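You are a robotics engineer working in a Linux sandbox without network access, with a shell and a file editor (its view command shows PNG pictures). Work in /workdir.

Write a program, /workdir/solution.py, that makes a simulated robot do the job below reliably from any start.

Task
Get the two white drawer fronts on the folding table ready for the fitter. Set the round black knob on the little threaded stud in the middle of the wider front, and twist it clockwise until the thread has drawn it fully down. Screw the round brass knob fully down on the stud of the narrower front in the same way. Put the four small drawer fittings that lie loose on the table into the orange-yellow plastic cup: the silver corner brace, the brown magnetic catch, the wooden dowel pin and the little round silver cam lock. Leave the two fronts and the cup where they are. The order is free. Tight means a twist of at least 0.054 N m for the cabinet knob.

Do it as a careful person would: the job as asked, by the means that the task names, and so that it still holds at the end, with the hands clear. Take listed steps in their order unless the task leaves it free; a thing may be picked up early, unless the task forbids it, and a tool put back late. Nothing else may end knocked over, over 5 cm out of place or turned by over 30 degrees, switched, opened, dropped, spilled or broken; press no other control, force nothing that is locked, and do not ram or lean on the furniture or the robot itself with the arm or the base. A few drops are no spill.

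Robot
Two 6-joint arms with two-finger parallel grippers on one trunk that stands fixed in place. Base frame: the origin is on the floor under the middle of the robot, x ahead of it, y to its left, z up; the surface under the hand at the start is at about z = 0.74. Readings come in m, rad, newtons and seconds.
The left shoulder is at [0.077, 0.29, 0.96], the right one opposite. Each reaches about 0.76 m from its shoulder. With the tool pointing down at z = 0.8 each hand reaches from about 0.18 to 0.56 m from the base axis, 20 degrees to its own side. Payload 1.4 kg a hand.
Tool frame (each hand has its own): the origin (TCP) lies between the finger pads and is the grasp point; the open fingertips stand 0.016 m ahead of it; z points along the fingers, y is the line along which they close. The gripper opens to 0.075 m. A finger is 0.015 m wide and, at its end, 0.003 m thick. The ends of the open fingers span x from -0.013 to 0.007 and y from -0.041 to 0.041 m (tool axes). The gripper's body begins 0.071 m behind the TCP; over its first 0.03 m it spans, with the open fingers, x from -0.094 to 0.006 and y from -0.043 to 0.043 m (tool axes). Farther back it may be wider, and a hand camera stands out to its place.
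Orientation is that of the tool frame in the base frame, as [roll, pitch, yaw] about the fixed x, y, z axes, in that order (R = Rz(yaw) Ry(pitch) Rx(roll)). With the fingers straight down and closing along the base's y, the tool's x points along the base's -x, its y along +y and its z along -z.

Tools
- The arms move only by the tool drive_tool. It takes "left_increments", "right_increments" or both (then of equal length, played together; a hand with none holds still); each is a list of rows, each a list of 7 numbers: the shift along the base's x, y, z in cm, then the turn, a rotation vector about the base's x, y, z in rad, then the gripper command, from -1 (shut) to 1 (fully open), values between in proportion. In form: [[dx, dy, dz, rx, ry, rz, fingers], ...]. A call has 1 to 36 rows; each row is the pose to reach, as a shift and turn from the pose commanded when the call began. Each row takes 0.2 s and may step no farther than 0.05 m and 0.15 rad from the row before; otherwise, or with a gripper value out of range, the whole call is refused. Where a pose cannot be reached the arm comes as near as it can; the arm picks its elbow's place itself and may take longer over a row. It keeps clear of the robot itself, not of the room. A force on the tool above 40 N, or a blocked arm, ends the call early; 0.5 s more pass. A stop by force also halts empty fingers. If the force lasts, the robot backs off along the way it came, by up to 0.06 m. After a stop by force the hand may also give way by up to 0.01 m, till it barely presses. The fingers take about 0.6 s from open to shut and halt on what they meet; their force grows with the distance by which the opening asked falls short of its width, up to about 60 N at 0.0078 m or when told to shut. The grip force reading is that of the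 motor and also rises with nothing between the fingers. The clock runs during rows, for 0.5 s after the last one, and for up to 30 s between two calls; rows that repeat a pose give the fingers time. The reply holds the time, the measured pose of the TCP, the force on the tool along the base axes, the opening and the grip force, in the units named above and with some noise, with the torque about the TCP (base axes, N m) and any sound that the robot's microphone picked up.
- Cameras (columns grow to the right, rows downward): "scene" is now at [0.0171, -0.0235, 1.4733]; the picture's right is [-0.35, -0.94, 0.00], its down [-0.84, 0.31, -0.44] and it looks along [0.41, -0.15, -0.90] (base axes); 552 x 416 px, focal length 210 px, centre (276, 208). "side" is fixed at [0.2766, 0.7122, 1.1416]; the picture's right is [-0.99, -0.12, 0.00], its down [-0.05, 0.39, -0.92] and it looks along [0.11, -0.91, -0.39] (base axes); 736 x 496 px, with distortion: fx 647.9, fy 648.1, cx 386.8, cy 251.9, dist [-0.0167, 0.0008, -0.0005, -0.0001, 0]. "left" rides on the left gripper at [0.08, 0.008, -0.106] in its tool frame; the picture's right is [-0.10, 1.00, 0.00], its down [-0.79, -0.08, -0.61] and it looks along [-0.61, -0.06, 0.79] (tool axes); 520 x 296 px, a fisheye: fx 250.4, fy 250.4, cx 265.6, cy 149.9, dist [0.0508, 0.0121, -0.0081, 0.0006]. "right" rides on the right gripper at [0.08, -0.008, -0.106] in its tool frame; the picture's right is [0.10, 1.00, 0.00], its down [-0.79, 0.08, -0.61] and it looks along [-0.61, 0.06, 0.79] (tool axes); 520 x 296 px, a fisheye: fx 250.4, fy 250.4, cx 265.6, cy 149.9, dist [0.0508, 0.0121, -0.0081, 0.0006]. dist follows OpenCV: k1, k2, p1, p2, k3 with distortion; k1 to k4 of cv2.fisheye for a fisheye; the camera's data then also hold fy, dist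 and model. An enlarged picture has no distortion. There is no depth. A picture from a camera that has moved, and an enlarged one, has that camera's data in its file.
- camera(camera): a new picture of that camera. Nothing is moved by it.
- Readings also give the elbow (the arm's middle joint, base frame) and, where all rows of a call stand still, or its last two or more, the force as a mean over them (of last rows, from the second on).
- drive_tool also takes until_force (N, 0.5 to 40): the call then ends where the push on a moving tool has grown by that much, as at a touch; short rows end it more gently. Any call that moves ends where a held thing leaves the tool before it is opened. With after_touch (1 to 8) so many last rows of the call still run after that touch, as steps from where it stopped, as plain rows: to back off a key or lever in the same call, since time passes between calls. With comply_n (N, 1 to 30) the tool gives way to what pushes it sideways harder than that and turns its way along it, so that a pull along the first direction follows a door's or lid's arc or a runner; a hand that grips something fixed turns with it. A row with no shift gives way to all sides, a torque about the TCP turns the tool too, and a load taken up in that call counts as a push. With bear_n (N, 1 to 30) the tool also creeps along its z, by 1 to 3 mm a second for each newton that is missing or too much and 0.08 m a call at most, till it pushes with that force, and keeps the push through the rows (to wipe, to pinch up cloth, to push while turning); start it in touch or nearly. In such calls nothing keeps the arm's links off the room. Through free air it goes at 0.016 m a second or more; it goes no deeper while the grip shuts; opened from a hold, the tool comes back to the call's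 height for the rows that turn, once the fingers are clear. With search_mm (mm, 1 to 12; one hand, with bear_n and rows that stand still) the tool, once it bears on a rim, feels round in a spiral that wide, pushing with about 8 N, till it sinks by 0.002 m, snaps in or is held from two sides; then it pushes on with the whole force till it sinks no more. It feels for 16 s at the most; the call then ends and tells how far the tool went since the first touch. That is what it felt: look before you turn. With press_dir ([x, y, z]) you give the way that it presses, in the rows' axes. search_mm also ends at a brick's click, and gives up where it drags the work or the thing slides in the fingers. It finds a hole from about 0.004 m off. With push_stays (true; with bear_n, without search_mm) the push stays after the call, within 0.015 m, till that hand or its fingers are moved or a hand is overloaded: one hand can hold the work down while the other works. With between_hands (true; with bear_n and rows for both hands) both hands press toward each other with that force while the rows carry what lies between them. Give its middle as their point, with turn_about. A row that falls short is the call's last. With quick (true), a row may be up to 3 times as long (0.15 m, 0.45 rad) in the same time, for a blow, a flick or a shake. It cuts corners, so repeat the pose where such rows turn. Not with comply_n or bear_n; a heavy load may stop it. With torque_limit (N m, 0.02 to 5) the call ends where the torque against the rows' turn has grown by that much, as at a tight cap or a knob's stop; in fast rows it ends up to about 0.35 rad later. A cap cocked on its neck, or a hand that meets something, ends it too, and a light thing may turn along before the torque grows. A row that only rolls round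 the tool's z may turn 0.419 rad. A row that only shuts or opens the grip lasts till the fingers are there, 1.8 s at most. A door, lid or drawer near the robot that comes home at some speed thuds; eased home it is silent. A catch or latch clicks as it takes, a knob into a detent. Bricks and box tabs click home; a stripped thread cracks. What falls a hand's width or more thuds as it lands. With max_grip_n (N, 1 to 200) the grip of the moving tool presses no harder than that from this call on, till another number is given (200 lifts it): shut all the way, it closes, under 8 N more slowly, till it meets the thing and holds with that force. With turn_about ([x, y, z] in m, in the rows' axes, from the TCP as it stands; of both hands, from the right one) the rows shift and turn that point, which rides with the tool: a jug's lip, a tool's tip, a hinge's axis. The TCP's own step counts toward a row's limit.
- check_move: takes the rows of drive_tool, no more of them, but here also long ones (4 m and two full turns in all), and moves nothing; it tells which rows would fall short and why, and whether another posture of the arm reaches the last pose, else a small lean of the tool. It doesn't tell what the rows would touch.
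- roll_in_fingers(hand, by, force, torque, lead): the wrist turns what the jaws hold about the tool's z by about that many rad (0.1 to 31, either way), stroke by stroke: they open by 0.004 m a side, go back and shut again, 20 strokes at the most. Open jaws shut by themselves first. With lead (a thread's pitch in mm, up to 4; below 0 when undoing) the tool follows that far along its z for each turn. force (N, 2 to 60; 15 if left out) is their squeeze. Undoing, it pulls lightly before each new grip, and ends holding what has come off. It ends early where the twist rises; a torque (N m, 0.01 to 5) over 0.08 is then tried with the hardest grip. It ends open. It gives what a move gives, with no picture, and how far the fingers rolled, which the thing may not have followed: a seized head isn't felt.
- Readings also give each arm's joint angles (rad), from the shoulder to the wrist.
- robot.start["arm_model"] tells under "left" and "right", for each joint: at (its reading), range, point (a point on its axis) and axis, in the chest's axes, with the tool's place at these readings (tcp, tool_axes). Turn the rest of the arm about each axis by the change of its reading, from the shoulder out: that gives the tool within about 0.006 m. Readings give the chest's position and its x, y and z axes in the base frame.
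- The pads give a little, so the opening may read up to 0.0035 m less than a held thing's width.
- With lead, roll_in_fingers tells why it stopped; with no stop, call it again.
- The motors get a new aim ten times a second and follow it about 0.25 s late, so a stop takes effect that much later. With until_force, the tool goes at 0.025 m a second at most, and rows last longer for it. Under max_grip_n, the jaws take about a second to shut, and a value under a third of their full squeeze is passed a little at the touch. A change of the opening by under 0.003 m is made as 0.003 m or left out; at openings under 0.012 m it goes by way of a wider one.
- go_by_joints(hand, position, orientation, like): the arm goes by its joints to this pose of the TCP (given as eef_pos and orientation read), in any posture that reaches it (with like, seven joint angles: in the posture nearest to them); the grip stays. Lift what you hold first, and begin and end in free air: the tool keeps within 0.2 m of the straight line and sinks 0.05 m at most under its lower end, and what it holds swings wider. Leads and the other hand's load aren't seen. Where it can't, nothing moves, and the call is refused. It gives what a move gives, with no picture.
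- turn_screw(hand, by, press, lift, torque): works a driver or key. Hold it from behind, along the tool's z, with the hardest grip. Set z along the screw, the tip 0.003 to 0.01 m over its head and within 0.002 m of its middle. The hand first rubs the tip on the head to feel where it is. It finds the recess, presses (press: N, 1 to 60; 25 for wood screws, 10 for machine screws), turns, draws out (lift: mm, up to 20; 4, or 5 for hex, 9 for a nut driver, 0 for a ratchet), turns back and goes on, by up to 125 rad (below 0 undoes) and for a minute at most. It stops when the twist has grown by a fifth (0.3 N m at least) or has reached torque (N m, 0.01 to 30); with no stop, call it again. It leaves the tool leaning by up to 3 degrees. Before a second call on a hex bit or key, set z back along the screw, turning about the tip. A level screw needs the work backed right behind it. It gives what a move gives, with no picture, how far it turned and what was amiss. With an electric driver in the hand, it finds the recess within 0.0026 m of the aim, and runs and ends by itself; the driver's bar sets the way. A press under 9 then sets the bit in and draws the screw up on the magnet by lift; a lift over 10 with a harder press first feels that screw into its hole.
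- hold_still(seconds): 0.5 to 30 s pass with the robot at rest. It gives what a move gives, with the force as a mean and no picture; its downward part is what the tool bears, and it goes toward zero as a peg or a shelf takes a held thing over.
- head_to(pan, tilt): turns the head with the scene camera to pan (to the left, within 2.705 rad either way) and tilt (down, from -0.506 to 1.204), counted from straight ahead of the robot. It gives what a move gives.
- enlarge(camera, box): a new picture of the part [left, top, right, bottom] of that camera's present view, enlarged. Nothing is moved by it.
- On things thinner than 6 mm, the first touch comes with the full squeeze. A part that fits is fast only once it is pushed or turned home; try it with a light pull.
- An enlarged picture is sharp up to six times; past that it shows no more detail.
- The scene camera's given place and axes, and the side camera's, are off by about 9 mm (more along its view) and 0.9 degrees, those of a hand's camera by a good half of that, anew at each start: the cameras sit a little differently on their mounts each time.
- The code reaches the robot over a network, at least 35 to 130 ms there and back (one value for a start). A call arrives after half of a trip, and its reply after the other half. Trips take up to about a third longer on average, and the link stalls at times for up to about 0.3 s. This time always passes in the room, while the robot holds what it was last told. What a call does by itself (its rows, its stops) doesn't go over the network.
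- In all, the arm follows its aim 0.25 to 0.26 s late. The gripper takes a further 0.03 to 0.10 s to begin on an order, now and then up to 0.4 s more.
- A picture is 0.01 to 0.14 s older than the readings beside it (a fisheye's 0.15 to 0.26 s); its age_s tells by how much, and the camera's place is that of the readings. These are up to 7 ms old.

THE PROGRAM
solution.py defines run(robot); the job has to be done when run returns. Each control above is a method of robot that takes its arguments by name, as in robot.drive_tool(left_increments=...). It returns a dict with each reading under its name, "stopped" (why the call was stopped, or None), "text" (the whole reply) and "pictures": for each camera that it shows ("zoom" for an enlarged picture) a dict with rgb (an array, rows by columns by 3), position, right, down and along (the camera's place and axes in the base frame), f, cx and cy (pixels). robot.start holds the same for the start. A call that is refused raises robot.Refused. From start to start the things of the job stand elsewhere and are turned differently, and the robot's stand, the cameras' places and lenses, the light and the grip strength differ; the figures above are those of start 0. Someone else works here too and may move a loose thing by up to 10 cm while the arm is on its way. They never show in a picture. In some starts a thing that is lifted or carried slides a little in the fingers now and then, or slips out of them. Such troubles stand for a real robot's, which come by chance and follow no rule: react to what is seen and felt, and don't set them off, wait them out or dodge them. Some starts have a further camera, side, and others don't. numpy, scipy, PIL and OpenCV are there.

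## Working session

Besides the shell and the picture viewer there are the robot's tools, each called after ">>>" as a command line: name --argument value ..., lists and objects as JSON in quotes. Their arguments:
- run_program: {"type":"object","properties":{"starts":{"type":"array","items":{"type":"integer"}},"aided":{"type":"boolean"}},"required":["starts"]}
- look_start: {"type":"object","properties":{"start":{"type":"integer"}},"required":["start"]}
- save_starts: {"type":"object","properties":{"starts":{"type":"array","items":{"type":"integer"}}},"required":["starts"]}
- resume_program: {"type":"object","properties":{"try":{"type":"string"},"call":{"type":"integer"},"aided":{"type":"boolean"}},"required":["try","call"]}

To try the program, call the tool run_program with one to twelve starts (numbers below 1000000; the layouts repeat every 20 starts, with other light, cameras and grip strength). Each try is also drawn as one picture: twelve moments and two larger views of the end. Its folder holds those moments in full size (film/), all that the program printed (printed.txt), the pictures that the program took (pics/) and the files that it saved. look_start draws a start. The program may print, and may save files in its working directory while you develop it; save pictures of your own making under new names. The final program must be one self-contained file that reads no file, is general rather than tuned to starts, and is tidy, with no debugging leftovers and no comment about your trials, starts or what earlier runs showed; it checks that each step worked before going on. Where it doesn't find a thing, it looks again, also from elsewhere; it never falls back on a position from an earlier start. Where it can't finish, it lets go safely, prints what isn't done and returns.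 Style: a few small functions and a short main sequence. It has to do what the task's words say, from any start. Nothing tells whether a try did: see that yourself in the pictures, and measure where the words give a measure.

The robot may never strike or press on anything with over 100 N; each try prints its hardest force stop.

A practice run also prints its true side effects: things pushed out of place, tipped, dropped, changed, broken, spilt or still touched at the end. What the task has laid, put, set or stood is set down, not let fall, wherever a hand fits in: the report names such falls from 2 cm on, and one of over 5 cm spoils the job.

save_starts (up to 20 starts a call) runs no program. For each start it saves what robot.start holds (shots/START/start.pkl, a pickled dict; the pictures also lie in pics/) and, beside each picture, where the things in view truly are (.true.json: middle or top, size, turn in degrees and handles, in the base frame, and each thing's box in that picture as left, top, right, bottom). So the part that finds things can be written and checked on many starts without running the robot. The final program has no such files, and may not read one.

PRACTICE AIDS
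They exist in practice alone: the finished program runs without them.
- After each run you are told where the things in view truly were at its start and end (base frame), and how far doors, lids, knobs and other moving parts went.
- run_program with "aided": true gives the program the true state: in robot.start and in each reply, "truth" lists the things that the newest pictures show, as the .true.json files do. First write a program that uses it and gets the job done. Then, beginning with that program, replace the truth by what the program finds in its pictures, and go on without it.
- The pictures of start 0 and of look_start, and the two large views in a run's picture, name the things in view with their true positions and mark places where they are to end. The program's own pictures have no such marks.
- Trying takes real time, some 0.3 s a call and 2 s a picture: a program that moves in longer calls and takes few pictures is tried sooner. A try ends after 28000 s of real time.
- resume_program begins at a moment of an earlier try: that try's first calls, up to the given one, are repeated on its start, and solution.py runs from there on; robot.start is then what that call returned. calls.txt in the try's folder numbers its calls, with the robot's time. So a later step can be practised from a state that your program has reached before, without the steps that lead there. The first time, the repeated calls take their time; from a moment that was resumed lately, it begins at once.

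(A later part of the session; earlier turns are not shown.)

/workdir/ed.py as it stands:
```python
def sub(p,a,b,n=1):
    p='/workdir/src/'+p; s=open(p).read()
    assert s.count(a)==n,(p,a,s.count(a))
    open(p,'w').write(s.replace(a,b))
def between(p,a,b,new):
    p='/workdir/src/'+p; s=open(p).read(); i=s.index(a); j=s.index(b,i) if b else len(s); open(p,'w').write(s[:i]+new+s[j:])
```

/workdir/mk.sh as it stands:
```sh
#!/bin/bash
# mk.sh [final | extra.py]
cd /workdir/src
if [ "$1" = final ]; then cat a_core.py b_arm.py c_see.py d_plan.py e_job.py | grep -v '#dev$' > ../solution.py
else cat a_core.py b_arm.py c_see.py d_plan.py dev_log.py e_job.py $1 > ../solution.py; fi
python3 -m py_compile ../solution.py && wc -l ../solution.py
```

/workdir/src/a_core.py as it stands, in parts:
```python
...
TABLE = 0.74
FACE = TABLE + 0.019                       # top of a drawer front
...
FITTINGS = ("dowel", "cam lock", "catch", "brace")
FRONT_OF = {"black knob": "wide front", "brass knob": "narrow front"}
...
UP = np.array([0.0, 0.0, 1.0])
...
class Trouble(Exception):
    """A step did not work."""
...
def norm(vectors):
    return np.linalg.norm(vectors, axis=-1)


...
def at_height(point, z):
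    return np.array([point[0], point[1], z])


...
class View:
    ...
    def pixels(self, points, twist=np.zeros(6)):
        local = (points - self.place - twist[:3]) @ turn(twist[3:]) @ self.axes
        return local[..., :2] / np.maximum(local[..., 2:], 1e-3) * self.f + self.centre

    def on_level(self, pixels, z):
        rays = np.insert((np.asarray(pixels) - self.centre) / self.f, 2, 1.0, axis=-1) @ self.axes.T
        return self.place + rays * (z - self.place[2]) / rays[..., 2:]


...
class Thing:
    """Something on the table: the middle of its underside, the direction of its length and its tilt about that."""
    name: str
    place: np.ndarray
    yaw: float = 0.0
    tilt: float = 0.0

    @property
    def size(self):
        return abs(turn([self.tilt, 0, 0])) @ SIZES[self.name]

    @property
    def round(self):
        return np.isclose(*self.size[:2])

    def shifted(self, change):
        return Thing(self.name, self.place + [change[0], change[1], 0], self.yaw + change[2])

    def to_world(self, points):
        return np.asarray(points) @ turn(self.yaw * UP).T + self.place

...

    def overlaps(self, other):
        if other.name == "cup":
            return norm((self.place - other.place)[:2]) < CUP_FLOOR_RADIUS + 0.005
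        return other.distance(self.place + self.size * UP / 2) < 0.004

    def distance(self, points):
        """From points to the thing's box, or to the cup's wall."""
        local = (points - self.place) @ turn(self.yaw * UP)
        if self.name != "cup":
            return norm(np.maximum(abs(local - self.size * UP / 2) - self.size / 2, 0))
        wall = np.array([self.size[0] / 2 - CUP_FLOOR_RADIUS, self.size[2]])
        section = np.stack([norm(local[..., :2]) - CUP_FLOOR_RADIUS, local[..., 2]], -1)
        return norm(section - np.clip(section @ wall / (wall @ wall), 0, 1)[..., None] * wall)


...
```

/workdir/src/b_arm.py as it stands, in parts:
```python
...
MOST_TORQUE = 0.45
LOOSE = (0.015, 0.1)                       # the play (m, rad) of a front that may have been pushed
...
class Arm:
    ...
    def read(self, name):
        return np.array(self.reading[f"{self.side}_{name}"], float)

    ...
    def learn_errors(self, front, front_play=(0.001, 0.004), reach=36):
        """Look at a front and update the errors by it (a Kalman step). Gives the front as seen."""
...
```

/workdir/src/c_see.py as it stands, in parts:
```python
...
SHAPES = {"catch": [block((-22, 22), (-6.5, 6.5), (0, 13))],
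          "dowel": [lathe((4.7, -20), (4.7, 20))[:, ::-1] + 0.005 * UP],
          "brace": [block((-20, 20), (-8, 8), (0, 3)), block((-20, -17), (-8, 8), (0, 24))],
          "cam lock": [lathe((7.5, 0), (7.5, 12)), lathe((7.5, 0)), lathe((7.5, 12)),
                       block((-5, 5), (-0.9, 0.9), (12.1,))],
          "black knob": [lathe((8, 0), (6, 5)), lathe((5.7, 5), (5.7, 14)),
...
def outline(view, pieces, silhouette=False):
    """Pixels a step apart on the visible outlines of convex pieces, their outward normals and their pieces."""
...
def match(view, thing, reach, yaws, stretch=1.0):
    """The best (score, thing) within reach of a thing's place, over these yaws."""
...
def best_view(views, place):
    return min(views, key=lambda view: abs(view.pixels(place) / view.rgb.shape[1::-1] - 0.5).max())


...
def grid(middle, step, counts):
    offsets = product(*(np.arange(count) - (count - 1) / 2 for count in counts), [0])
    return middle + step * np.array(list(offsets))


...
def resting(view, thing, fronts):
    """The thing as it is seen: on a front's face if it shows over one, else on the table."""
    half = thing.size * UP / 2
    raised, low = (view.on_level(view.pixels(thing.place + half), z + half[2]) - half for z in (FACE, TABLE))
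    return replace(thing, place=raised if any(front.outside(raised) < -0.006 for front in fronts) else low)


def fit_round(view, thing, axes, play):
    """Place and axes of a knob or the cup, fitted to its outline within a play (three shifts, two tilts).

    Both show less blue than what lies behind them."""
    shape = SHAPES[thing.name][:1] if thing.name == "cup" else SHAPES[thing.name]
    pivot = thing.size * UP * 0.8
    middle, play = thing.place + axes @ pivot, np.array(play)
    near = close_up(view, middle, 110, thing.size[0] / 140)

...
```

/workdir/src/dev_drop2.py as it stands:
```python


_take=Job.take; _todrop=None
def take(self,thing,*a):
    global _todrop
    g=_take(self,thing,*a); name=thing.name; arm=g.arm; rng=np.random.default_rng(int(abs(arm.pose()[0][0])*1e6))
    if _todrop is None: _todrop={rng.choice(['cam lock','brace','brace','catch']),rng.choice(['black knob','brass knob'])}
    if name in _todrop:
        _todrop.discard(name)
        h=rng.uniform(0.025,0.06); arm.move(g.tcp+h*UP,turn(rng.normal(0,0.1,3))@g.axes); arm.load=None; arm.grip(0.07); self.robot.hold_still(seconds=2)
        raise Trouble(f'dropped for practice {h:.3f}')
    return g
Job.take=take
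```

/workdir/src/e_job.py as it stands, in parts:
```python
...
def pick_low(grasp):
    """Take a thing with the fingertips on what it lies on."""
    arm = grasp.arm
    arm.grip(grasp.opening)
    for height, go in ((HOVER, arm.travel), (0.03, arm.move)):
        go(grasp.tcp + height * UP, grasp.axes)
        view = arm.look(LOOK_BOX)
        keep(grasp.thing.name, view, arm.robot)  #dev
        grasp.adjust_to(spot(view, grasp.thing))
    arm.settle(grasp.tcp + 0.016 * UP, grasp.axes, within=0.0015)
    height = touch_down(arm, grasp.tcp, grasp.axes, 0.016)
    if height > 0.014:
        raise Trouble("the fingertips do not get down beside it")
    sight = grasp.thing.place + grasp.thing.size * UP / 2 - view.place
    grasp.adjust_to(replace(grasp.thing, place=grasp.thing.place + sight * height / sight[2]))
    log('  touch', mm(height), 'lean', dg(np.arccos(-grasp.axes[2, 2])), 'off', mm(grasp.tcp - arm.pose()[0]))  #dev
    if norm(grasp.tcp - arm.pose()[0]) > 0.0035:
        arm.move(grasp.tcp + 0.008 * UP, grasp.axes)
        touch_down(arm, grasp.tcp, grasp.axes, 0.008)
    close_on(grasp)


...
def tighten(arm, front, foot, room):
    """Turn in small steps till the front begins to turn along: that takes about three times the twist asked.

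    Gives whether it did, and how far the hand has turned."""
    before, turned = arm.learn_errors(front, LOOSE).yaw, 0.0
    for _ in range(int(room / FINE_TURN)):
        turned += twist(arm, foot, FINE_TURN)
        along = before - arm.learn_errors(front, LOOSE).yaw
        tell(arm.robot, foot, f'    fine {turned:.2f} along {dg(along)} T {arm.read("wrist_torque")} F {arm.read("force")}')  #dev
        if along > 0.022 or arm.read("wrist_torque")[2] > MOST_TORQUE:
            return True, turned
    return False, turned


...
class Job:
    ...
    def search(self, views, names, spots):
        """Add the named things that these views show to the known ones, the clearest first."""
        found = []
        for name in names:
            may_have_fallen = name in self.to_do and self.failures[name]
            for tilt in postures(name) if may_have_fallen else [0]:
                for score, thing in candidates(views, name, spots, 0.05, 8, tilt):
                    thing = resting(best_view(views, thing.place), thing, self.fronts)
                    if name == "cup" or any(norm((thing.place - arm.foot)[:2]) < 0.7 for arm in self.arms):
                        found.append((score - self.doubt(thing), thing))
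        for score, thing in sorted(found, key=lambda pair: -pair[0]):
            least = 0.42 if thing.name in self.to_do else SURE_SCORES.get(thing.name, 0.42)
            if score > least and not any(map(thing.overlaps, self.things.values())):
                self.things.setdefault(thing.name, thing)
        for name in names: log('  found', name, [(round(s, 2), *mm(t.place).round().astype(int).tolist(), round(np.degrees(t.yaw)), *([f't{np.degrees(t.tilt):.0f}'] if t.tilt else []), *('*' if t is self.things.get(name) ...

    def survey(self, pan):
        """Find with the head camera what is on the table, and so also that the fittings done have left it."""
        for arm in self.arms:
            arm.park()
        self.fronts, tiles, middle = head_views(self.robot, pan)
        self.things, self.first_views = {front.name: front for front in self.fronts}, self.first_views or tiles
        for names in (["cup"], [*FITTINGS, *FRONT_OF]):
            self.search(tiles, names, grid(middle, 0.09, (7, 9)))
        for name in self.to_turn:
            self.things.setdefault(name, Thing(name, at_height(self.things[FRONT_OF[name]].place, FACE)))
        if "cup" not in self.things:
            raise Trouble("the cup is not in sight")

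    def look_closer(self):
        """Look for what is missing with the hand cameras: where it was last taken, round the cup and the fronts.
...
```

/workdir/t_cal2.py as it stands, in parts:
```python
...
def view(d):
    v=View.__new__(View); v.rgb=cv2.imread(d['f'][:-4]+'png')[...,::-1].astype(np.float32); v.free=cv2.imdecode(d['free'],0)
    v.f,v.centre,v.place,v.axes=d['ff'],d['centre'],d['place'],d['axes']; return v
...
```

```bash
cd /workdir; sed -n 286,302p runs/017_start106/dev.txt | cut -c1-220; sed -n 436,446p runs/017_start106/calls.txt | cut -c1-260; grep "gap " runs/017_start111/dev.txt | cut -c1-200 | tail -12;  grep "gap " runs/017_start104/dev.txt | cut -c1-200 | tail -12
```

```text
  grasp left [388.4  40.9 789. ] z [0. 0.] y [35.5 45.   0. ] 60.0 tilt 0.0
   spot brass knob 0.85 [-1.3  2. ] 0.0
   spot brass knob 0.85 [1.2 0.4] 0.0
   round brass knob [-0.7  0.5  1.3] [ 0.2 -0.6] 0.98
    settled 4 [-0.1 -0.2  0.4] [ 2.7  0.9 -3.5]
   spot brass knob 0.75 [-0.5  0.4] 0.0
   round brass knob [ 0.  -0.3 -0.1] [-0.1 -0.3] 0.99
  gripped # 435 t 739.2 tcp [388.4  43.6 789.6] z [-0.2 -0.2] j6 -0.003 F [-0.5  0.3  1.7] T [ 0.   -0.05 -0.03] w 0.0306 21.1
  swings [ 1.8 -1.8]
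   surprise 1.2
   learn [ 0.5 -0.9 -1.7] [ 0.5  0.1 -0.1] rest [ 0.6 -0.4 -1.2] [ 0.2  0.1 -0.1]
   # 441 drive_tool STOP stopped in row 8 (left hand): the held thing left the tool; the commanded pose is now the measured one
    settled 2 [-0.6  0.  -0.1] [ 0.7 -2.9  0.6]
  stud [406.1 146.9 759.9] # 444 [('small ', [0.4, 0.14, 0.749], 90.0, 0, 0.74), ('cabine', [0.423, 0.136, 0.772], -2.0, 68, 0.752)]
   spot stud 0.52 [-0.6 -0. ] 0.0
TROUBLE brass knob it is not in the fingers 444
fronts [(0.73, 424.9, -149.1, 740.0, 88.0), (0.72, 422.4, -154.0, 740.0, 87.9), (0.5, 385.9, 146.8, 740.0, 90.7), (0.49, 385.3, 147.7, 740.0, 91.0), (0.89, 410.0, 146.7, 740.0, 90.1), (0.88, 409.6, 148.7, 740.0, 90.3), (
436 741.2 s drive_tool
437 746.1 s drive_tool
438 747.2 s hold_still
439 747.3 s enlarge
440 748.8 s drive_tool
441 751.7 s drive_tool
442 753.9 s drive_tool
443 754.9 s hold_still
444 755.0 s enlarge
445 756.4 s drive_tool
446 758.0 s drive_tool
  gap 4.0 foot [ 527.2 -107.   763.3] front [ 527.8 -107.6  740.4] 90.2 # 345 [('deep d', [0.511, -0.11, 0.749], 90.0, 0, 0.74), ('cabine', [0.511, -0.11, 0.778], 70.0, 0, 0.763)]
  gap 3.3 foot [ 527.5 -106.9  762.6] front [ 528.2 -107.3  740.3] 90.2 # 358 [('deep d', [0.511, -0.11, 0.749], 90.0, 0, 0.74), ('cabine', [0.511, -0.11, 0.777], 16.0, 0, 0.763)]
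  gap 2.8 foot [ 527.1 -107.2  762.1] front [ 527.8 -107.4  740.3] 90.2 # 371 [('deep d', [0.511, -0.111, 0.749], 90.0, 0, 0.74), ('cabine', [0.511, -0.111, 0.776], -38.0, 0, 0.762)]
  gap 2.3 foot [ 527.5 -107.5  761.6] front [ 528.1 -107.6  740.3] 90.2 # 385 [('deep d', [0.511, -0.11, 0.749], 90.0, 0, 0.74), ('cabine', [0.511, -0.11, 0.776], -93.0, 0, 0.761)]
  gap 1.7 foot [ 527.2 -107.4  760.8] front [ 527.8 -107.1  740. ] 90.1 # 400 [('deep d', [0.511, -0.11, 0.749], 90.0, 0, 0.74), ('cabine', [0.511, -0.11, 0.775], -148.0, 0, 0.761)]
  gap 0.8 foot [ 527.8 -107.5  760.2] front [ 528.3 -108.2  740.4] 90.1 # 415 [('deep d', [0.512, -0.11, 0.749], 90.0, 0, 0.74), ('cabine', [0.512, -0.11, 0.775], 158.0, 0, 0.76)]
  gap 0.3 foot [ 527.4 -107.   759.8] front [ 528.1 -107.7  740.5] 90.2 # 430 [('deep d', [0.511, -0.11, 0.749], 90.0, 0, 0.74), ('cabine', [0.511, -0.11, 0.774], 103.0, 0, 0.759)]
  gap 0.3 foot [ 527.1 -109.   759.5] front [ 527.6 -106.9  740.2] 88.5 # 469 [('deep d', [0.51, -0.11, 0.749], 89.0, 0, 0.74), ('cabine', [0.51, -0.11, 0.774], 86.0, 0, 0.759)]
  gap 5.5 foot [518.4 191.5 765.1] front [518.4 191.3 740.7] 89.7 # 521 [('small ', [0.501, 0.19, 0.749], 90.0, 0, 0.74), ('cabine', [0.501, 0.19, 0.78], -87.0, 0, 0.765)]
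  gap 3.3 foot [519.2 192.  763. ] front [519.1 191.4 740.7] 89.6 # 537 [('small ', [0.502, 0.19, 0.749], 90.0, 0, 0.74), ('cabine', [0.502, 0.19, 0.777], 70.0, 0, 0.763)]
  gap 1.3 foot [520.5 193.2 760.6] front [520.9 191.8 740.4] 89.2 # 552 [('small ', [0.504, 0.191, 0.749], 89.0, 0, 0.74), ('cabine', [0.504, 0.191, 0.775], -133.0, 0, 0.761)]
  gap -0.5 foot [520.9 194.  759.4] front [519.9 196.1 740.9] 84.9 # 584 [('small ', [0.505, 0.193, 0.749], 85.0, 0, 0.74), ('cabine', [0.505, 0.193, 0.774], 108.0, 0, 0.759)]
  gap 6.2 foot [ 473.5 -259.3  765.3] front [ 473.8 -257.8  740.1] 90.8 # 253 [('deep d', [0.46, -0.26, 0.749], 90.0, 0, 0.74), ('cabine', [0.46, -0.26, 0.78], -112.0, 0, 0.765)]
  gap 3.9 foot [ 474.7 -257.5  763.1] front [ 475.1 -258.8  740.2] 90.7 # 267 [('deep d', [0.462, -0.259, 0.749], 90.0, 0, 0.74), ('cabine', [0.462, -0.259, 0.777], 43.0, 0, 0.763)]
  gap 1.8 foot [ 474.4 -255.7  761. ] front [ 474.8 -257.2  740.2] 90.8 # 282 [('deep d', [0.461, -0.258, 0.749], 90.0, 0, 0.74), ('cabine', [0.461, -0.258, 0.775], -138.0, 0, 0.761)]
  gap 0.1 foot [ 473.6 -255.1  759.7] front [ 473.1 -254.4  740.6] 88.2 # 309 [('deep d', [0.462, -0.255, 0.749], 88.0, 0, 0.74), ('cabine', [0.462, -0.255, 0.774], 86.0, 0, 0.759)]
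  gap 7.2 foot [456.2  40.9 766.7] front [456.   41.3 740.5] 90.8 # 359 [('small ', [0.448, 0.04, 0.749], 90.0, 0, 0.74), ('cabine', [0.448, 0.04, 0.782], -85.0, 0, 0.767)]
  gap 4.7 foot [460.3  42.1 764.1] front [459.8  40.9 740.3] 90.3 # 374 [('small ', [0.451, 0.041, 0.749], 90.0, 0, 0.74), ('cabine', [0.451, 0.041, 0.78], 72.0, 0, 0.765)]
  gap 2.4 foot [464.3  43.6 761.7] front [463.8  42.1 740.4] 89.9 # 389 [('small ', [0.456, 0.042, 0.749], 89.0, 0, 0.74), ('cabine', [0.456, 0.042, 0.777], -132.0, 0, 0.763)]
  gap 0.5 foot [467.   45.6 759.4] front [466.6  43.7 739.9] 89.6 # 453 [('small ', [0.459, 0.044, 0.749], 89.0, 0, 0.74), ('cabine', [0.459, 0.044, 0.775], 49.0, 0, 0.761)]
  gap 0.5 foot [466.5  48.  759.9] front [466.1  45.4 740.3] 89.2 # 515 [('small ', [0.459, 0.047, 0.749], 88.0, 0, 0.74), ('cabine', [0.459, 0.047, 0.775], -7.0, 0, 0.76)]
  gap -0.5 foot [466.8  49.8 759. ] front [466.3  48.1 740.5] 89.0 # 578 [('small ', [0.459, 0.048, 0.749], 88.0, 0, 0.74), ('cabine', [0.459, 0.048, 0.774], -63.0, 0, 0.76)]
  gap -1.3 foot [465.7  49.2 758.8] front [463.9  47.2 741. ] 87.3 # 617 [('small ', [0.459, 0.049, 0.749], 87.0, 0, 0.74), ('cabine', [0.459, 0.049, 0.774], -89.0, 0, 0.759)]
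```

```bash
cd /workdir; awk '/== brass knob/{f=1} f' runs/017_start104/dev.txt | grep -v "learn \|surprise\|settled\|  down " | sed "s/'//g" | cut -c1-210 | sed -n '8,200p' | grep -v "spot \|round " | cut -c1-200 | awk '!/fine/ || ++n%3==0 || /along [1-9]/'; grep -i "knob" runs/017_start104/printed.txt | head
```

```text
  gripped # 328 t 579.7 tcp [328.3 -20.9 766.6] z [-0.5 -0. ] j6 -0.094 F [ 0.6 -3.   0.8] T [0.04 0.01 0.  ] w 0.0308 21.8
  swings [ 1.8 -1.8]
  stud [458.7  41.2 759.5] # 336 [(small , [0.45, 0.04, 0.749], 90.0, 0, 0.74), (cabine, [0.452, 0.042, 0.809], 120.0, 0, 0.795)]
  in hand [-2.6 -1.3 27.2] [ 0.1 -0.1] tcp [458.6  41.1 820.5]
  in hand [-2.4 -1.6 27.3] [ 0.1 -0.1] tcp [456.7  38.1 800. ]
  over [ 0.6 -0.2 13.2] # 342 [(small , [0.45, 0.04, 0.749], 90.0, 0, 0.74), (cabine, [0.45, 0.039, 0.789], 120.0, 0, 0.774)]
  pressed # 348 [(small , [0.448, 0.04, 0.749], 90.0, 0, 0.74), (cabine, [0.449, 0.039, 0.783], 116.0, 9, 0.765)]
  pressed # 348 t 609.8 tcp [456.6  38.5 794.2] z [ 0.  -0.2] j6 1.62 F [-1.6  1.1  3.5] T [ 0.06 -0.23 -0.01] w 0.0302 26.0
  turned # 352 [(small , [0.448, 0.04, 0.749], 90.0, 0, 0.74), (cabine, [0.447, 0.041, 0.783], -85.0, 8, 0.765)]
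  turned # 352 t 621.3 tcp [455.6  43.4 795.1] z [-0.3 -0. ] j6 -1.709 F [ 0.7 -2.5  4.8] T [0.2  0.18 0.08] w 0.0302 26.1
  gap 7.2 foot [456.2  40.9 766.7] front [456.   41.3 740.5] 90.8 # 359 [(small , [0.448, 0.04, 0.749], 90.0, 0, 0.74), (cabine, [0.448, 0.04, 0.782], -85.0, 0, 0.767)]
  to turn 9.06 11.24
  gripped # 364 t 644.0 tcp [454.7  42.  794.4] z [-0.5 -0.1] j6 1.607 F [-1.8  1.2  1.7] T [ 0.07 -0.03  0.07] w 0.0308 21.5
  stroke 3.55 # 367 t 662.9 tcp [458.6  40.4 792.6] z [-0.3 -0.7] j6 -1.756 F [ 3.3 -3.2  1.8] T [0.05 0.11 0.04] w 0.0305 21.4
  gap 4.7 foot [460.3  42.1 764.1] front [459.8  40.9 740.3] 90.3 # 374 [(small , [0.451, 0.041, 0.749], 90.0, 0, 0.74), (cabine, [0.451, 0.041, 0.78], 72.0, 0, 0.765)]
  to turn 5.89 7.43
  gripped # 379 t 685.3 tcp [458.8  43.1 793.1] z [-0.4 -0.1] j6 1.607 F [-1.9  1.   1. ] T [ 0.06 -0.05 -0.01] w 0.0308 21.7
  stroke 3.56 # 382 t 701.0 tcp [462.1  41.1 791.8] z [ 0.  -0.3] j6 -1.768 F [ 4.6 -4.3  2.2] T [0.06 0.15 0.01] w 0.0308 21.4
  gap 2.4 foot [464.3  43.6 761.7] front [463.8  42.1 740.4] 89.9 # 389 [(small , [0.456, 0.042, 0.749], 89.0, 0, 0.74), (cabine, [0.456, 0.042, 0.777], -132.0, 0, 0.763)]
  to turn 2.33 3.7
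  gripped # 394 t 723.7 tcp [462.7  45.3 788.7] z [-0.6 -0.1] j6 1.611 F [-1.3  0.1  1.1] T [ 0.02 -0.1   0.02] w 0.0308 21.5
  stroke 2.18 # 396 t 735.0 tcp [465.8  42.1 788. ] z [-0.   0.1] j6 -0.438 F [-9.6  6.8  0. ] T [-0.04 -0.08  0.08] w 0.0308 21.8
    fine 0.17 along 0.0 T [0.   0.   0.08] F [ 4.6 -4.5  0.9] # 407 [(small , [0.458, 0.044, 0.749], 89.0, 0, 0.74), (cabine, [0.458, 0.044, 0.776], 94.0, 0, 0.761)]
    fine 0.35 along 0.2 T [-0.12  0.03  0.07] F [-0.6  1.5  0.3] # 416 [(small , [0.458, 0.044, 0.749], 89.0, 0, 0.74), (cabine, [0.458, 0.044, 0.776], 83.0, 0, 0.761)]
    fine 0.54 along 0.4 T [-0.03  0.13  0.05] F [ 4.7 -3.2  0.1] # 425 [(small , [0.459, 0.044, 0.749], 89.0, 0, 0.74), (cabine, [0.459, 0.044, 0.776], 73.0, 0, 0.761)]
    fine 0.72 along 0.4 T [0.04 0.27 0.04] F [ 6.9 -4.9  0.1] # 434 [(small , [0.459, 0.044, 0.75], 89.0, 0, 0.74), (cabine, [0.459, 0.044, 0.775], 63.0, 0, 0.761)]
    fine 0.89 along 0.4 T [-0.03  0.11  0.04] F [ 4.8 -5.4  0.4] # 443 [(small , [0.459, 0.044, 0.749], 89.0, 0, 0.74), (cabine, [0.459, 0.044, 0.775], 52.0, 0, 0.761)]
  gap 0.5 foot [467.   45.6 759.4] front [466.6  43.7 739.9] 89.6 # 453 [(small , [0.459, 0.044, 0.749], 89.0, 0, 0.74), (cabine, [0.459, 0.044, 0.775], 49.0, 0, 0.761)]
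  to turn -0.8 0.81
  gripped # 457 t 794.6 tcp [465.6  45.7 789.1] z [-0.4 -0.1] j6 1.616 F [-5.3  2.7  1.3] T [-0.04 -0.18  0.08] w 0.0308 22.1
  stroke 0.00 # 458 t 795.8 tcp [465.7  45.7 789.1] z [-0.4 -0.1] j6 1.616 F [-5.   1.6  2.6] T [ 0.   -0.13  0.04] w 0.0308 21.6
    fine 0.12 along 0.2 T [0.02 0.01 0.06] F [-4.9  3.1  1.4] # 466 [(small , [0.459, 0.044, 0.749], 89.0, 0, 0.74), (cabine, [0.459, 0.044, 0.775], 42.0, 0, 0.761)]
    fine 0.30 along 0.2 T [0.   0.16 0.07] F [-4.3  2.4  2.1] # 475 [(small , [0.459, 0.044, 0.749], 89.0, 0, 0.74), (cabine, [0.459, 0.044, 0.775], 31.0, 0, 0.761)]
    fine 0.48 along 0.4 T [-0.05  0.12  0.07] F [-1.5  0.7  3.1] # 484 [(small , [0.46, 0.045, 0.749], 89.0, 0, 0.74), (cabine, [0.46, 0.045, 0.775], 21.0, 0, 0.76)]
    fine 0.66 along 0.4 T [-0.04  0.    0.07] F [-4.9  1.8  1.1] # 493 [(small , [0.459, 0.045, 0.749], 89.0, 0, 0.74), (cabine, [0.459, 0.045, 0.775], 10.0, 0, 0.76)]
    fine 0.84 along 0.5 T [ 0.01 -0.01  0.09] F [-6.6  3.8  0.6] # 502 [(small , [0.459, 0.047, 0.749], 88.0, 0, 0.74), (cabine, [0.459, 0.047, 0.775], 0.0, 0, 0.76)]
  gap 0.5 foot [466.5  48.  759.9] front [466.1  45.4 740.3] 89.2 # 515 [(small , [0.459, 0.047, 0.749], 88.0, 0, 0.74), (cabine, [0.459, 0.047, 0.775], -7.0, 0, 0.76)]
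  to turn -1.76 0.82
  gripped # 520 t 854.7 tcp [465.9  47.9 788. ] z [-0.1 -0.1] j6 1.62 F [-0.7 -0.5  1.2] T [0.09 0.   0.05] w 0.0308 21.7
  stroke 0.00 # 521 t 855.9 tcp [465.9  47.8 787.8] z [-0.1 -0.1] j6 1.62 F [-1.2 -0.8  3. ] T [ 0.07 -0.03  0.02] w 0.0308 21.8
    fine 0.05 along 0.0 T [0.12 0.05 0.06] F [-5.3  2.3  0.8] # 526 [(small , [0.459, 0.047, 0.749], 88.0, 0, 0.74), (cabine, [0.459, 0.047, 0.775], -10.0, 0, 0.76)]
    fine 0.24 along 0.1 T [ 0.01 -0.08  0.05] F [-5.9  3.2  1.1] # 535 [(small , [0.459, 0.047, 0.749], 88.0, 0, 0.74), (cabine, [0.459, 0.047, 0.775], -21.0, 0, 0.76)]
    fine 0.42 along 0.3 T [ 0.06 -0.01  0.06] F [-5.7  2.9  0.8] # 544 [(small , [0.459, 0.047, 0.749], 88.0, 0, 0.74), (cabine, [0.459, 0.047, 0.774], -32.0, 0, 0.76)]
    fine 0.60 along 0.4 T [-0.11 -0.03  0.09] F [-5.5  2.4  0.7] # 553 [(small , [0.459, 0.047, 0.749], 88.0, 0, 0.74), (cabine, [0.459, 0.047, 0.774], -42.0, 0, 0.76)]
    fine 0.78 along 0.3 T [-0.15 -0.02  0.09] F [-6.3  4.2  0.4] # 562 [(small , [0.459, 0.048, 0.749], 88.0, 0, 0.74), (cabine, [0.459, 0.048, 0.774], -52.0, 0, 0.76)]
    fine 0.96 along 0.7 T [-0.04 -0.05  0.11] F [-5.4  4.5 -0.1] # 571 [(small , [0.459, 0.048, 0.749], 88.0, 0, 0.74), (cabine, [0.459, 0.049, 0.774], -63.0, 0, 0.76)]
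  gap -0.5 foot [466.8  49.8 759. ] front [466.3  48.1 740.5] 89.0 # 578 [(small , [0.459, 0.048, 0.749], 88.0, 0, 0.74), (cabine, [0.459, 0.048, 0.774], -63.0, 0, 0.76)]
  to turn -1.93 -0.75
  gripped # 584 t 916.8 tcp [465.7  50.4 787.2] z [-0.4 -0.2] j6 1.614 F [-1.1  0.   0.9] T [ 0.08 -0.04  0.06] w 0.0308 21.5
  stroke 0.00 # 585 t 918.0 tcp [465.9  50.5 787.1] z [-0.4 -0.3] j6 1.614 F [-0.4 -1.   2.8] T [ 0.07 -0.01  0.03] w 0.0308 21.1
    fine 0.17 along 0.2 T [-0.02 -0.17  0.09] F [-5.7  3.8  1.1] # 596 [(small , [0.459, 0.048, 0.749], 88.0, 0, 0.74), (cabine, [0.459, 0.048, 0.774], -72.0, 0, 0.759)]
    fine 0.35 along 0.7 T [ 0.06 -0.05  0.21] F [-4.6  1.9  1.5] # 605 [(small , [0.459, 0.049, 0.749], 88.0, 0, 0.74), (cabine, [0.459, 0.049, 0.774], -82.0, 0, 0.759)]
    fine 0.46 along 1.8 T [-0.08 -0.09  0.23] F [-4.8  2.2  2. ] # 611 [(small , [0.459, 0.049, 0.749], 87.0, 0, 0.74), (cabine, [0.459, 0.049, 0.774], -89.0, 0, 0.759)]
  gap -1.3 foot [465.7  49.2 758.8] front [463.9  47.2 741. ] 87.3 # 617 [(small , [0.459, 0.049, 0.749], 87.0, 0, 0.74), (cabine, [0.459, 0.049, 0.774], -89.0, 0, 0.759)]
fronts [(0.74, 455.0, -249.1, 740.0, 88.4), (0.69, 454.2, -249.2, 740.0, 88.7), (0.48, 428.4, 48.4, 740.0, 87.6), (0.43, 672.1, 277.1, 740.0, 10.0), (0.72, 454.4, 30.4, 740.0, 87.3), (0.65, 454.2, 59.
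  found cup [(0.84, 619, -109, 740, 0, *), (0.84, 620, -109, 740, 0), (0.24, 426, 77, 759, 0), (0.21, 424, 14, 759, 0)]
  found dowel [(0.3, 583, 226, 740, 97), (0.28, 632, -66, 740, 31), (0.27, 632, -67, 740, 31), (0.22, 618, -155, 740, 128)]
  found cam lock [(0.57, 629, -126, 740, 26), (0.56, 630, -126, 740, 14), (0.48, 464, -251, 759, 60), (0.48, 465, -251, 759, 60)]
  found catch [(0.57, 649, -106, 740, 24), (0.52, 650, -106, 740, 23), (0.36, 683, -513, 740, 26), (0.33, 579, 226, 740, 89)]
  found brace [(0.8, 659, -105, 740, 20), (0.8, 659, -106, 740, 22), (0.37, 402, -72, 740, 87), (0.26, 231, 201, 740, 40)]
  found black knob [(0.93, 474, -256, 759, 0, *), (0.92, 473, -255, 759, 0), (0.27, 241, 202, 740, 0), (0.26, 233, -30, 740, 0)]
  found brass knob [(0.81, 467, 49, 759, 0, *), (0.81, 467, 49, 759, 0), (0.32, 622, -116, 740, 0), (0.27, 641, -76, 740, 0)]
END [] 1573
```

```bash
cd /workdir; cat > t_x.py <<'E'
import re,glob,numpy as np
seqs=[]
for f in sorted(glob.glob('runs/01[1-7]_*/dev.txt')):
    cur=[];name=None
    for l in open(f):
        if l.startswith('== '): name=l.split()[1]
        m=re.match(r'\s+fine (\S+) along (\S+) T \[(.*?)\]',l)
        if m:
            tz=float(m[3].split()[2]); fz=re.findall(r"'cabine', \[.*?\], (\S+), \d+, (\S+)\)",l); fy=re.findall(r"\('(?:small |deep d)', \[.*?\], (\S+),",l)
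            cur.append((float(m[1]),float(m[2]),tz,(float(fz[0][0])-float(fy[0]))%360 if fz and fy else None,float(fz[0][1]) if fz else None))
        elif l.startswith('  gap') or l.startswith('TROUBLE'):
            if cur: seqs.append((f[5:-8],name,cur))
            cur=[]
for n in ('black','brass'):
    print(n)
    T=[s for s in seqs if s[1]==n and (s[2][-1][1]>1.2 or s[2][-1][2]>.45)]; N=[s for s in seqs if s[1]==n and s not in T]
    print(len(T),len(N),'last Tz',np.percentile([s[2][-1][2] for s in T],[0,5,25,50,100]),'rel yaw at end',sorted(set(s[2][-1][3] for s in T if s[2][-1][3] is not None)),'foot',set(s[2][-1][4] for s in T))
    print('running Tz',np.percentile([c[2] for s in T+N for c in s[2][:-5]],[50,95,100]),'drift',np.percentile([c[1] for s in T+N for c in s[2][:-4]],[0,50,95,99,100]))
    print('last 3 steps',np.percentile([s[2][-1][1]-([0,0,0]+[c[1] for c in s[2]])[-4] for s in T],[0,5,25,50,100]),'last along',np.percentile([s[2][-1][1] for s in T],[50,90,100]))
    for s in sorted(T,key=lambda s:s[2][-1][2])[:3]: print(s[0],[(c[1],c[2]) for c in s[2]])
E
python3 t_x.py
```

```text
black
39 2 last Tz [0.23 0.26 0.33 0.36 0.47] rel yaw at end [6.0, 151.0, 225.0, 242.0, 268.0, 276.0, 281.0, 315.0, 331.0, 349.0, 350.0, 351.0, 352.0, 353.0, 354.0, 355.0, 356.0, 357.0, 358.0, 359.0] foot {0.759}
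running Tz [0.15  0.383 0.42 ] drift [-0.7    0.     0.53   0.912  1.1  ]
last 3 steps [0.4  0.69 1.55 2.   3.2 ] last along [2.1  2.86 3.4 ]
016_start91 [(-0.0, 0.1), (0.1, 0.13), (0.4, 0.21), (2.8, 0.23)]
011_start54 [(0.2, 0.14), (0.3, 0.18), (0.3, 0.15), (0.3, 0.24), (0.5, 0.29), (0.6, 0.33), (0.9, 0.35), (1.2, 0.35), (1.2, 0.27), (1.2, 0.29), (1.6, 0.26)]
017_start111 [(0.2, 0.07), (0.2, 0.14), (0.2, 0.17), (0.9, 0.28), (1.0, 0.28), (1.0, 0.29), (1.0, 0.24), (1.6, 0.26)]
brass
38 12 last Tz [0.14   0.177  0.2225 0.265  0.45  ] rel yaw at end [1.0, 2.0, 23.0, 27.0, 28.0, 29.0, 30.0, 31.0, 32.0, 33.0, 34.0, 35.0, 48.0, 52.0, 148.0, 167.0, 184.0, 283.0, 331.0, 347.0, 350.0] foot {0.759}
running Tz [0.07 0.12 0.2 ] drift [-0.9    0.1    0.4    0.512  0.9  ]
last 3 steps [1.1   1.185 1.425 1.8   4.6  ] last along [1.85 3.69 4.6 ]
017_start108 [(0.1, 0.14), (0.5, 0.13), (1.3, 0.14)]
012_start73 [(0.5, 0.15), (0.6, 0.1), (1.3, 0.16)]
011_start54 [(-0.1, 0.12), (0.3, 0.13), (0.4, 0.11), (1.6, 0.18)]
```

```bash
cd /workdir; python3 - <<'E'
from ed import *
between('a_core.py','    def overlaps(self, other):','    def distance(self, points):','')
sub('a_core.py','''    @property
    def round(self):''','''    @property
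    def middle(self):
        return self.place + self.size * UP / 2

    @property
    def round(self):''')
sub('c_see.py','''    half = thing.size * UP / 2
    raised, low = (view.on_level(view.pixels(thing.place + half), z + half[2]) - half for z in (FACE, TABLE))
''','''    raised, low = (at_height(view.on_level(view.pixels(thing.middle), z + thing.size[2] / 2), z) for z in (FACE, TABLE))
''')
sub('c_see.py','''def fit_round(''','''def in_cup(view, thing, cup):
    """Whether a thing shows within the cup's outline."""
    hull = cv2.convexHull(view.pixels(SHAPES["cup"][0] + cup.place).astype(np.float32))
    return cv2.pointPolygonTest(hull, view.pixels(thing.middle).tolist(), False) > 0


def fit_round(''')
sub('e_job.py','sight = grasp.thing.place + grasp.thing.size * UP / 2 - view.place','sight = grasp.thing.middle - view.place')
sub('e_job.py','''                    thing = resting(best_view(views, thing.place), thing, self.fronts)
                    if name == "cup" or any(norm((thing.place - arm.foot)[:2]) < 0.7 for arm in self.arms):
''','''                    view = best_view(views, thing.place)
                    thing = resting(view, thing, self.fronts)
                    near = any(norm((thing.place - arm.foot)[:2]) < 0.7 for arm in self.arms)
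                    if name == "cup" or near and not in_cup(view, thing, self.things["cup"]):
''')
sub('e_job.py','not any(map(thing.overlaps, self.things.values()))','all(other.distance(thing.middle) > 0.004 for other in self.things.values())')
sub('e_job.py','''        for names in (["cup"], [*FITTINGS, *FRONT_OF]):
            self.search(tiles, names, grid(middle, 0.09, (7, 9)))
''','''        spots = grid(middle, 0.09, (7, 9))
        self.search(tiles, ["cup"], spots)
        if "cup" not in self.things:
            raise Trouble("the cup is not in sight")
        self.search(tiles, [*FITTINGS, *FRONT_OF], spots)
''')
sub('e_job.py','''FACE)))
        if "cup" not in self.things:
            raise Trouble("the cup is not in sight")
''','''FACE)))
''')
sub('e_job.py','''        along = before - arm.learn_errors(front, LOOSE).yaw
''','''        along = before - arm.learn_errors(front, LOOSE).yaw
        torque = arm.read("wrist_torque")[2]
''')
sub('e_job.py','''        if along > 0.022 or arm.read("wrist_torque")[2] > MOST_TORQUE:''','''        if along > (0.022 if torque > 0.18 else 0.04) or torque > MOST_TORQUE:''')
E
grep -n "overlaps\|CUP_FLOOR" src/[a-e]_*.py; ./mk.sh dev_drop2.py
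```

```text
src/a_core.py:23:CUP_FLOOR_RADIUS = 0.037
src/a_core.py:138:        wall = np.array([self.size[0] / 2 - CUP_FLOOR_RADIUS, self.size[2]])
src/a_core.py:139:        section = np.stack([norm(local[..., :2]) - CUP_FLOOR_RADIUS, local[..., 2]], -1)
1429 ../solution.py
```

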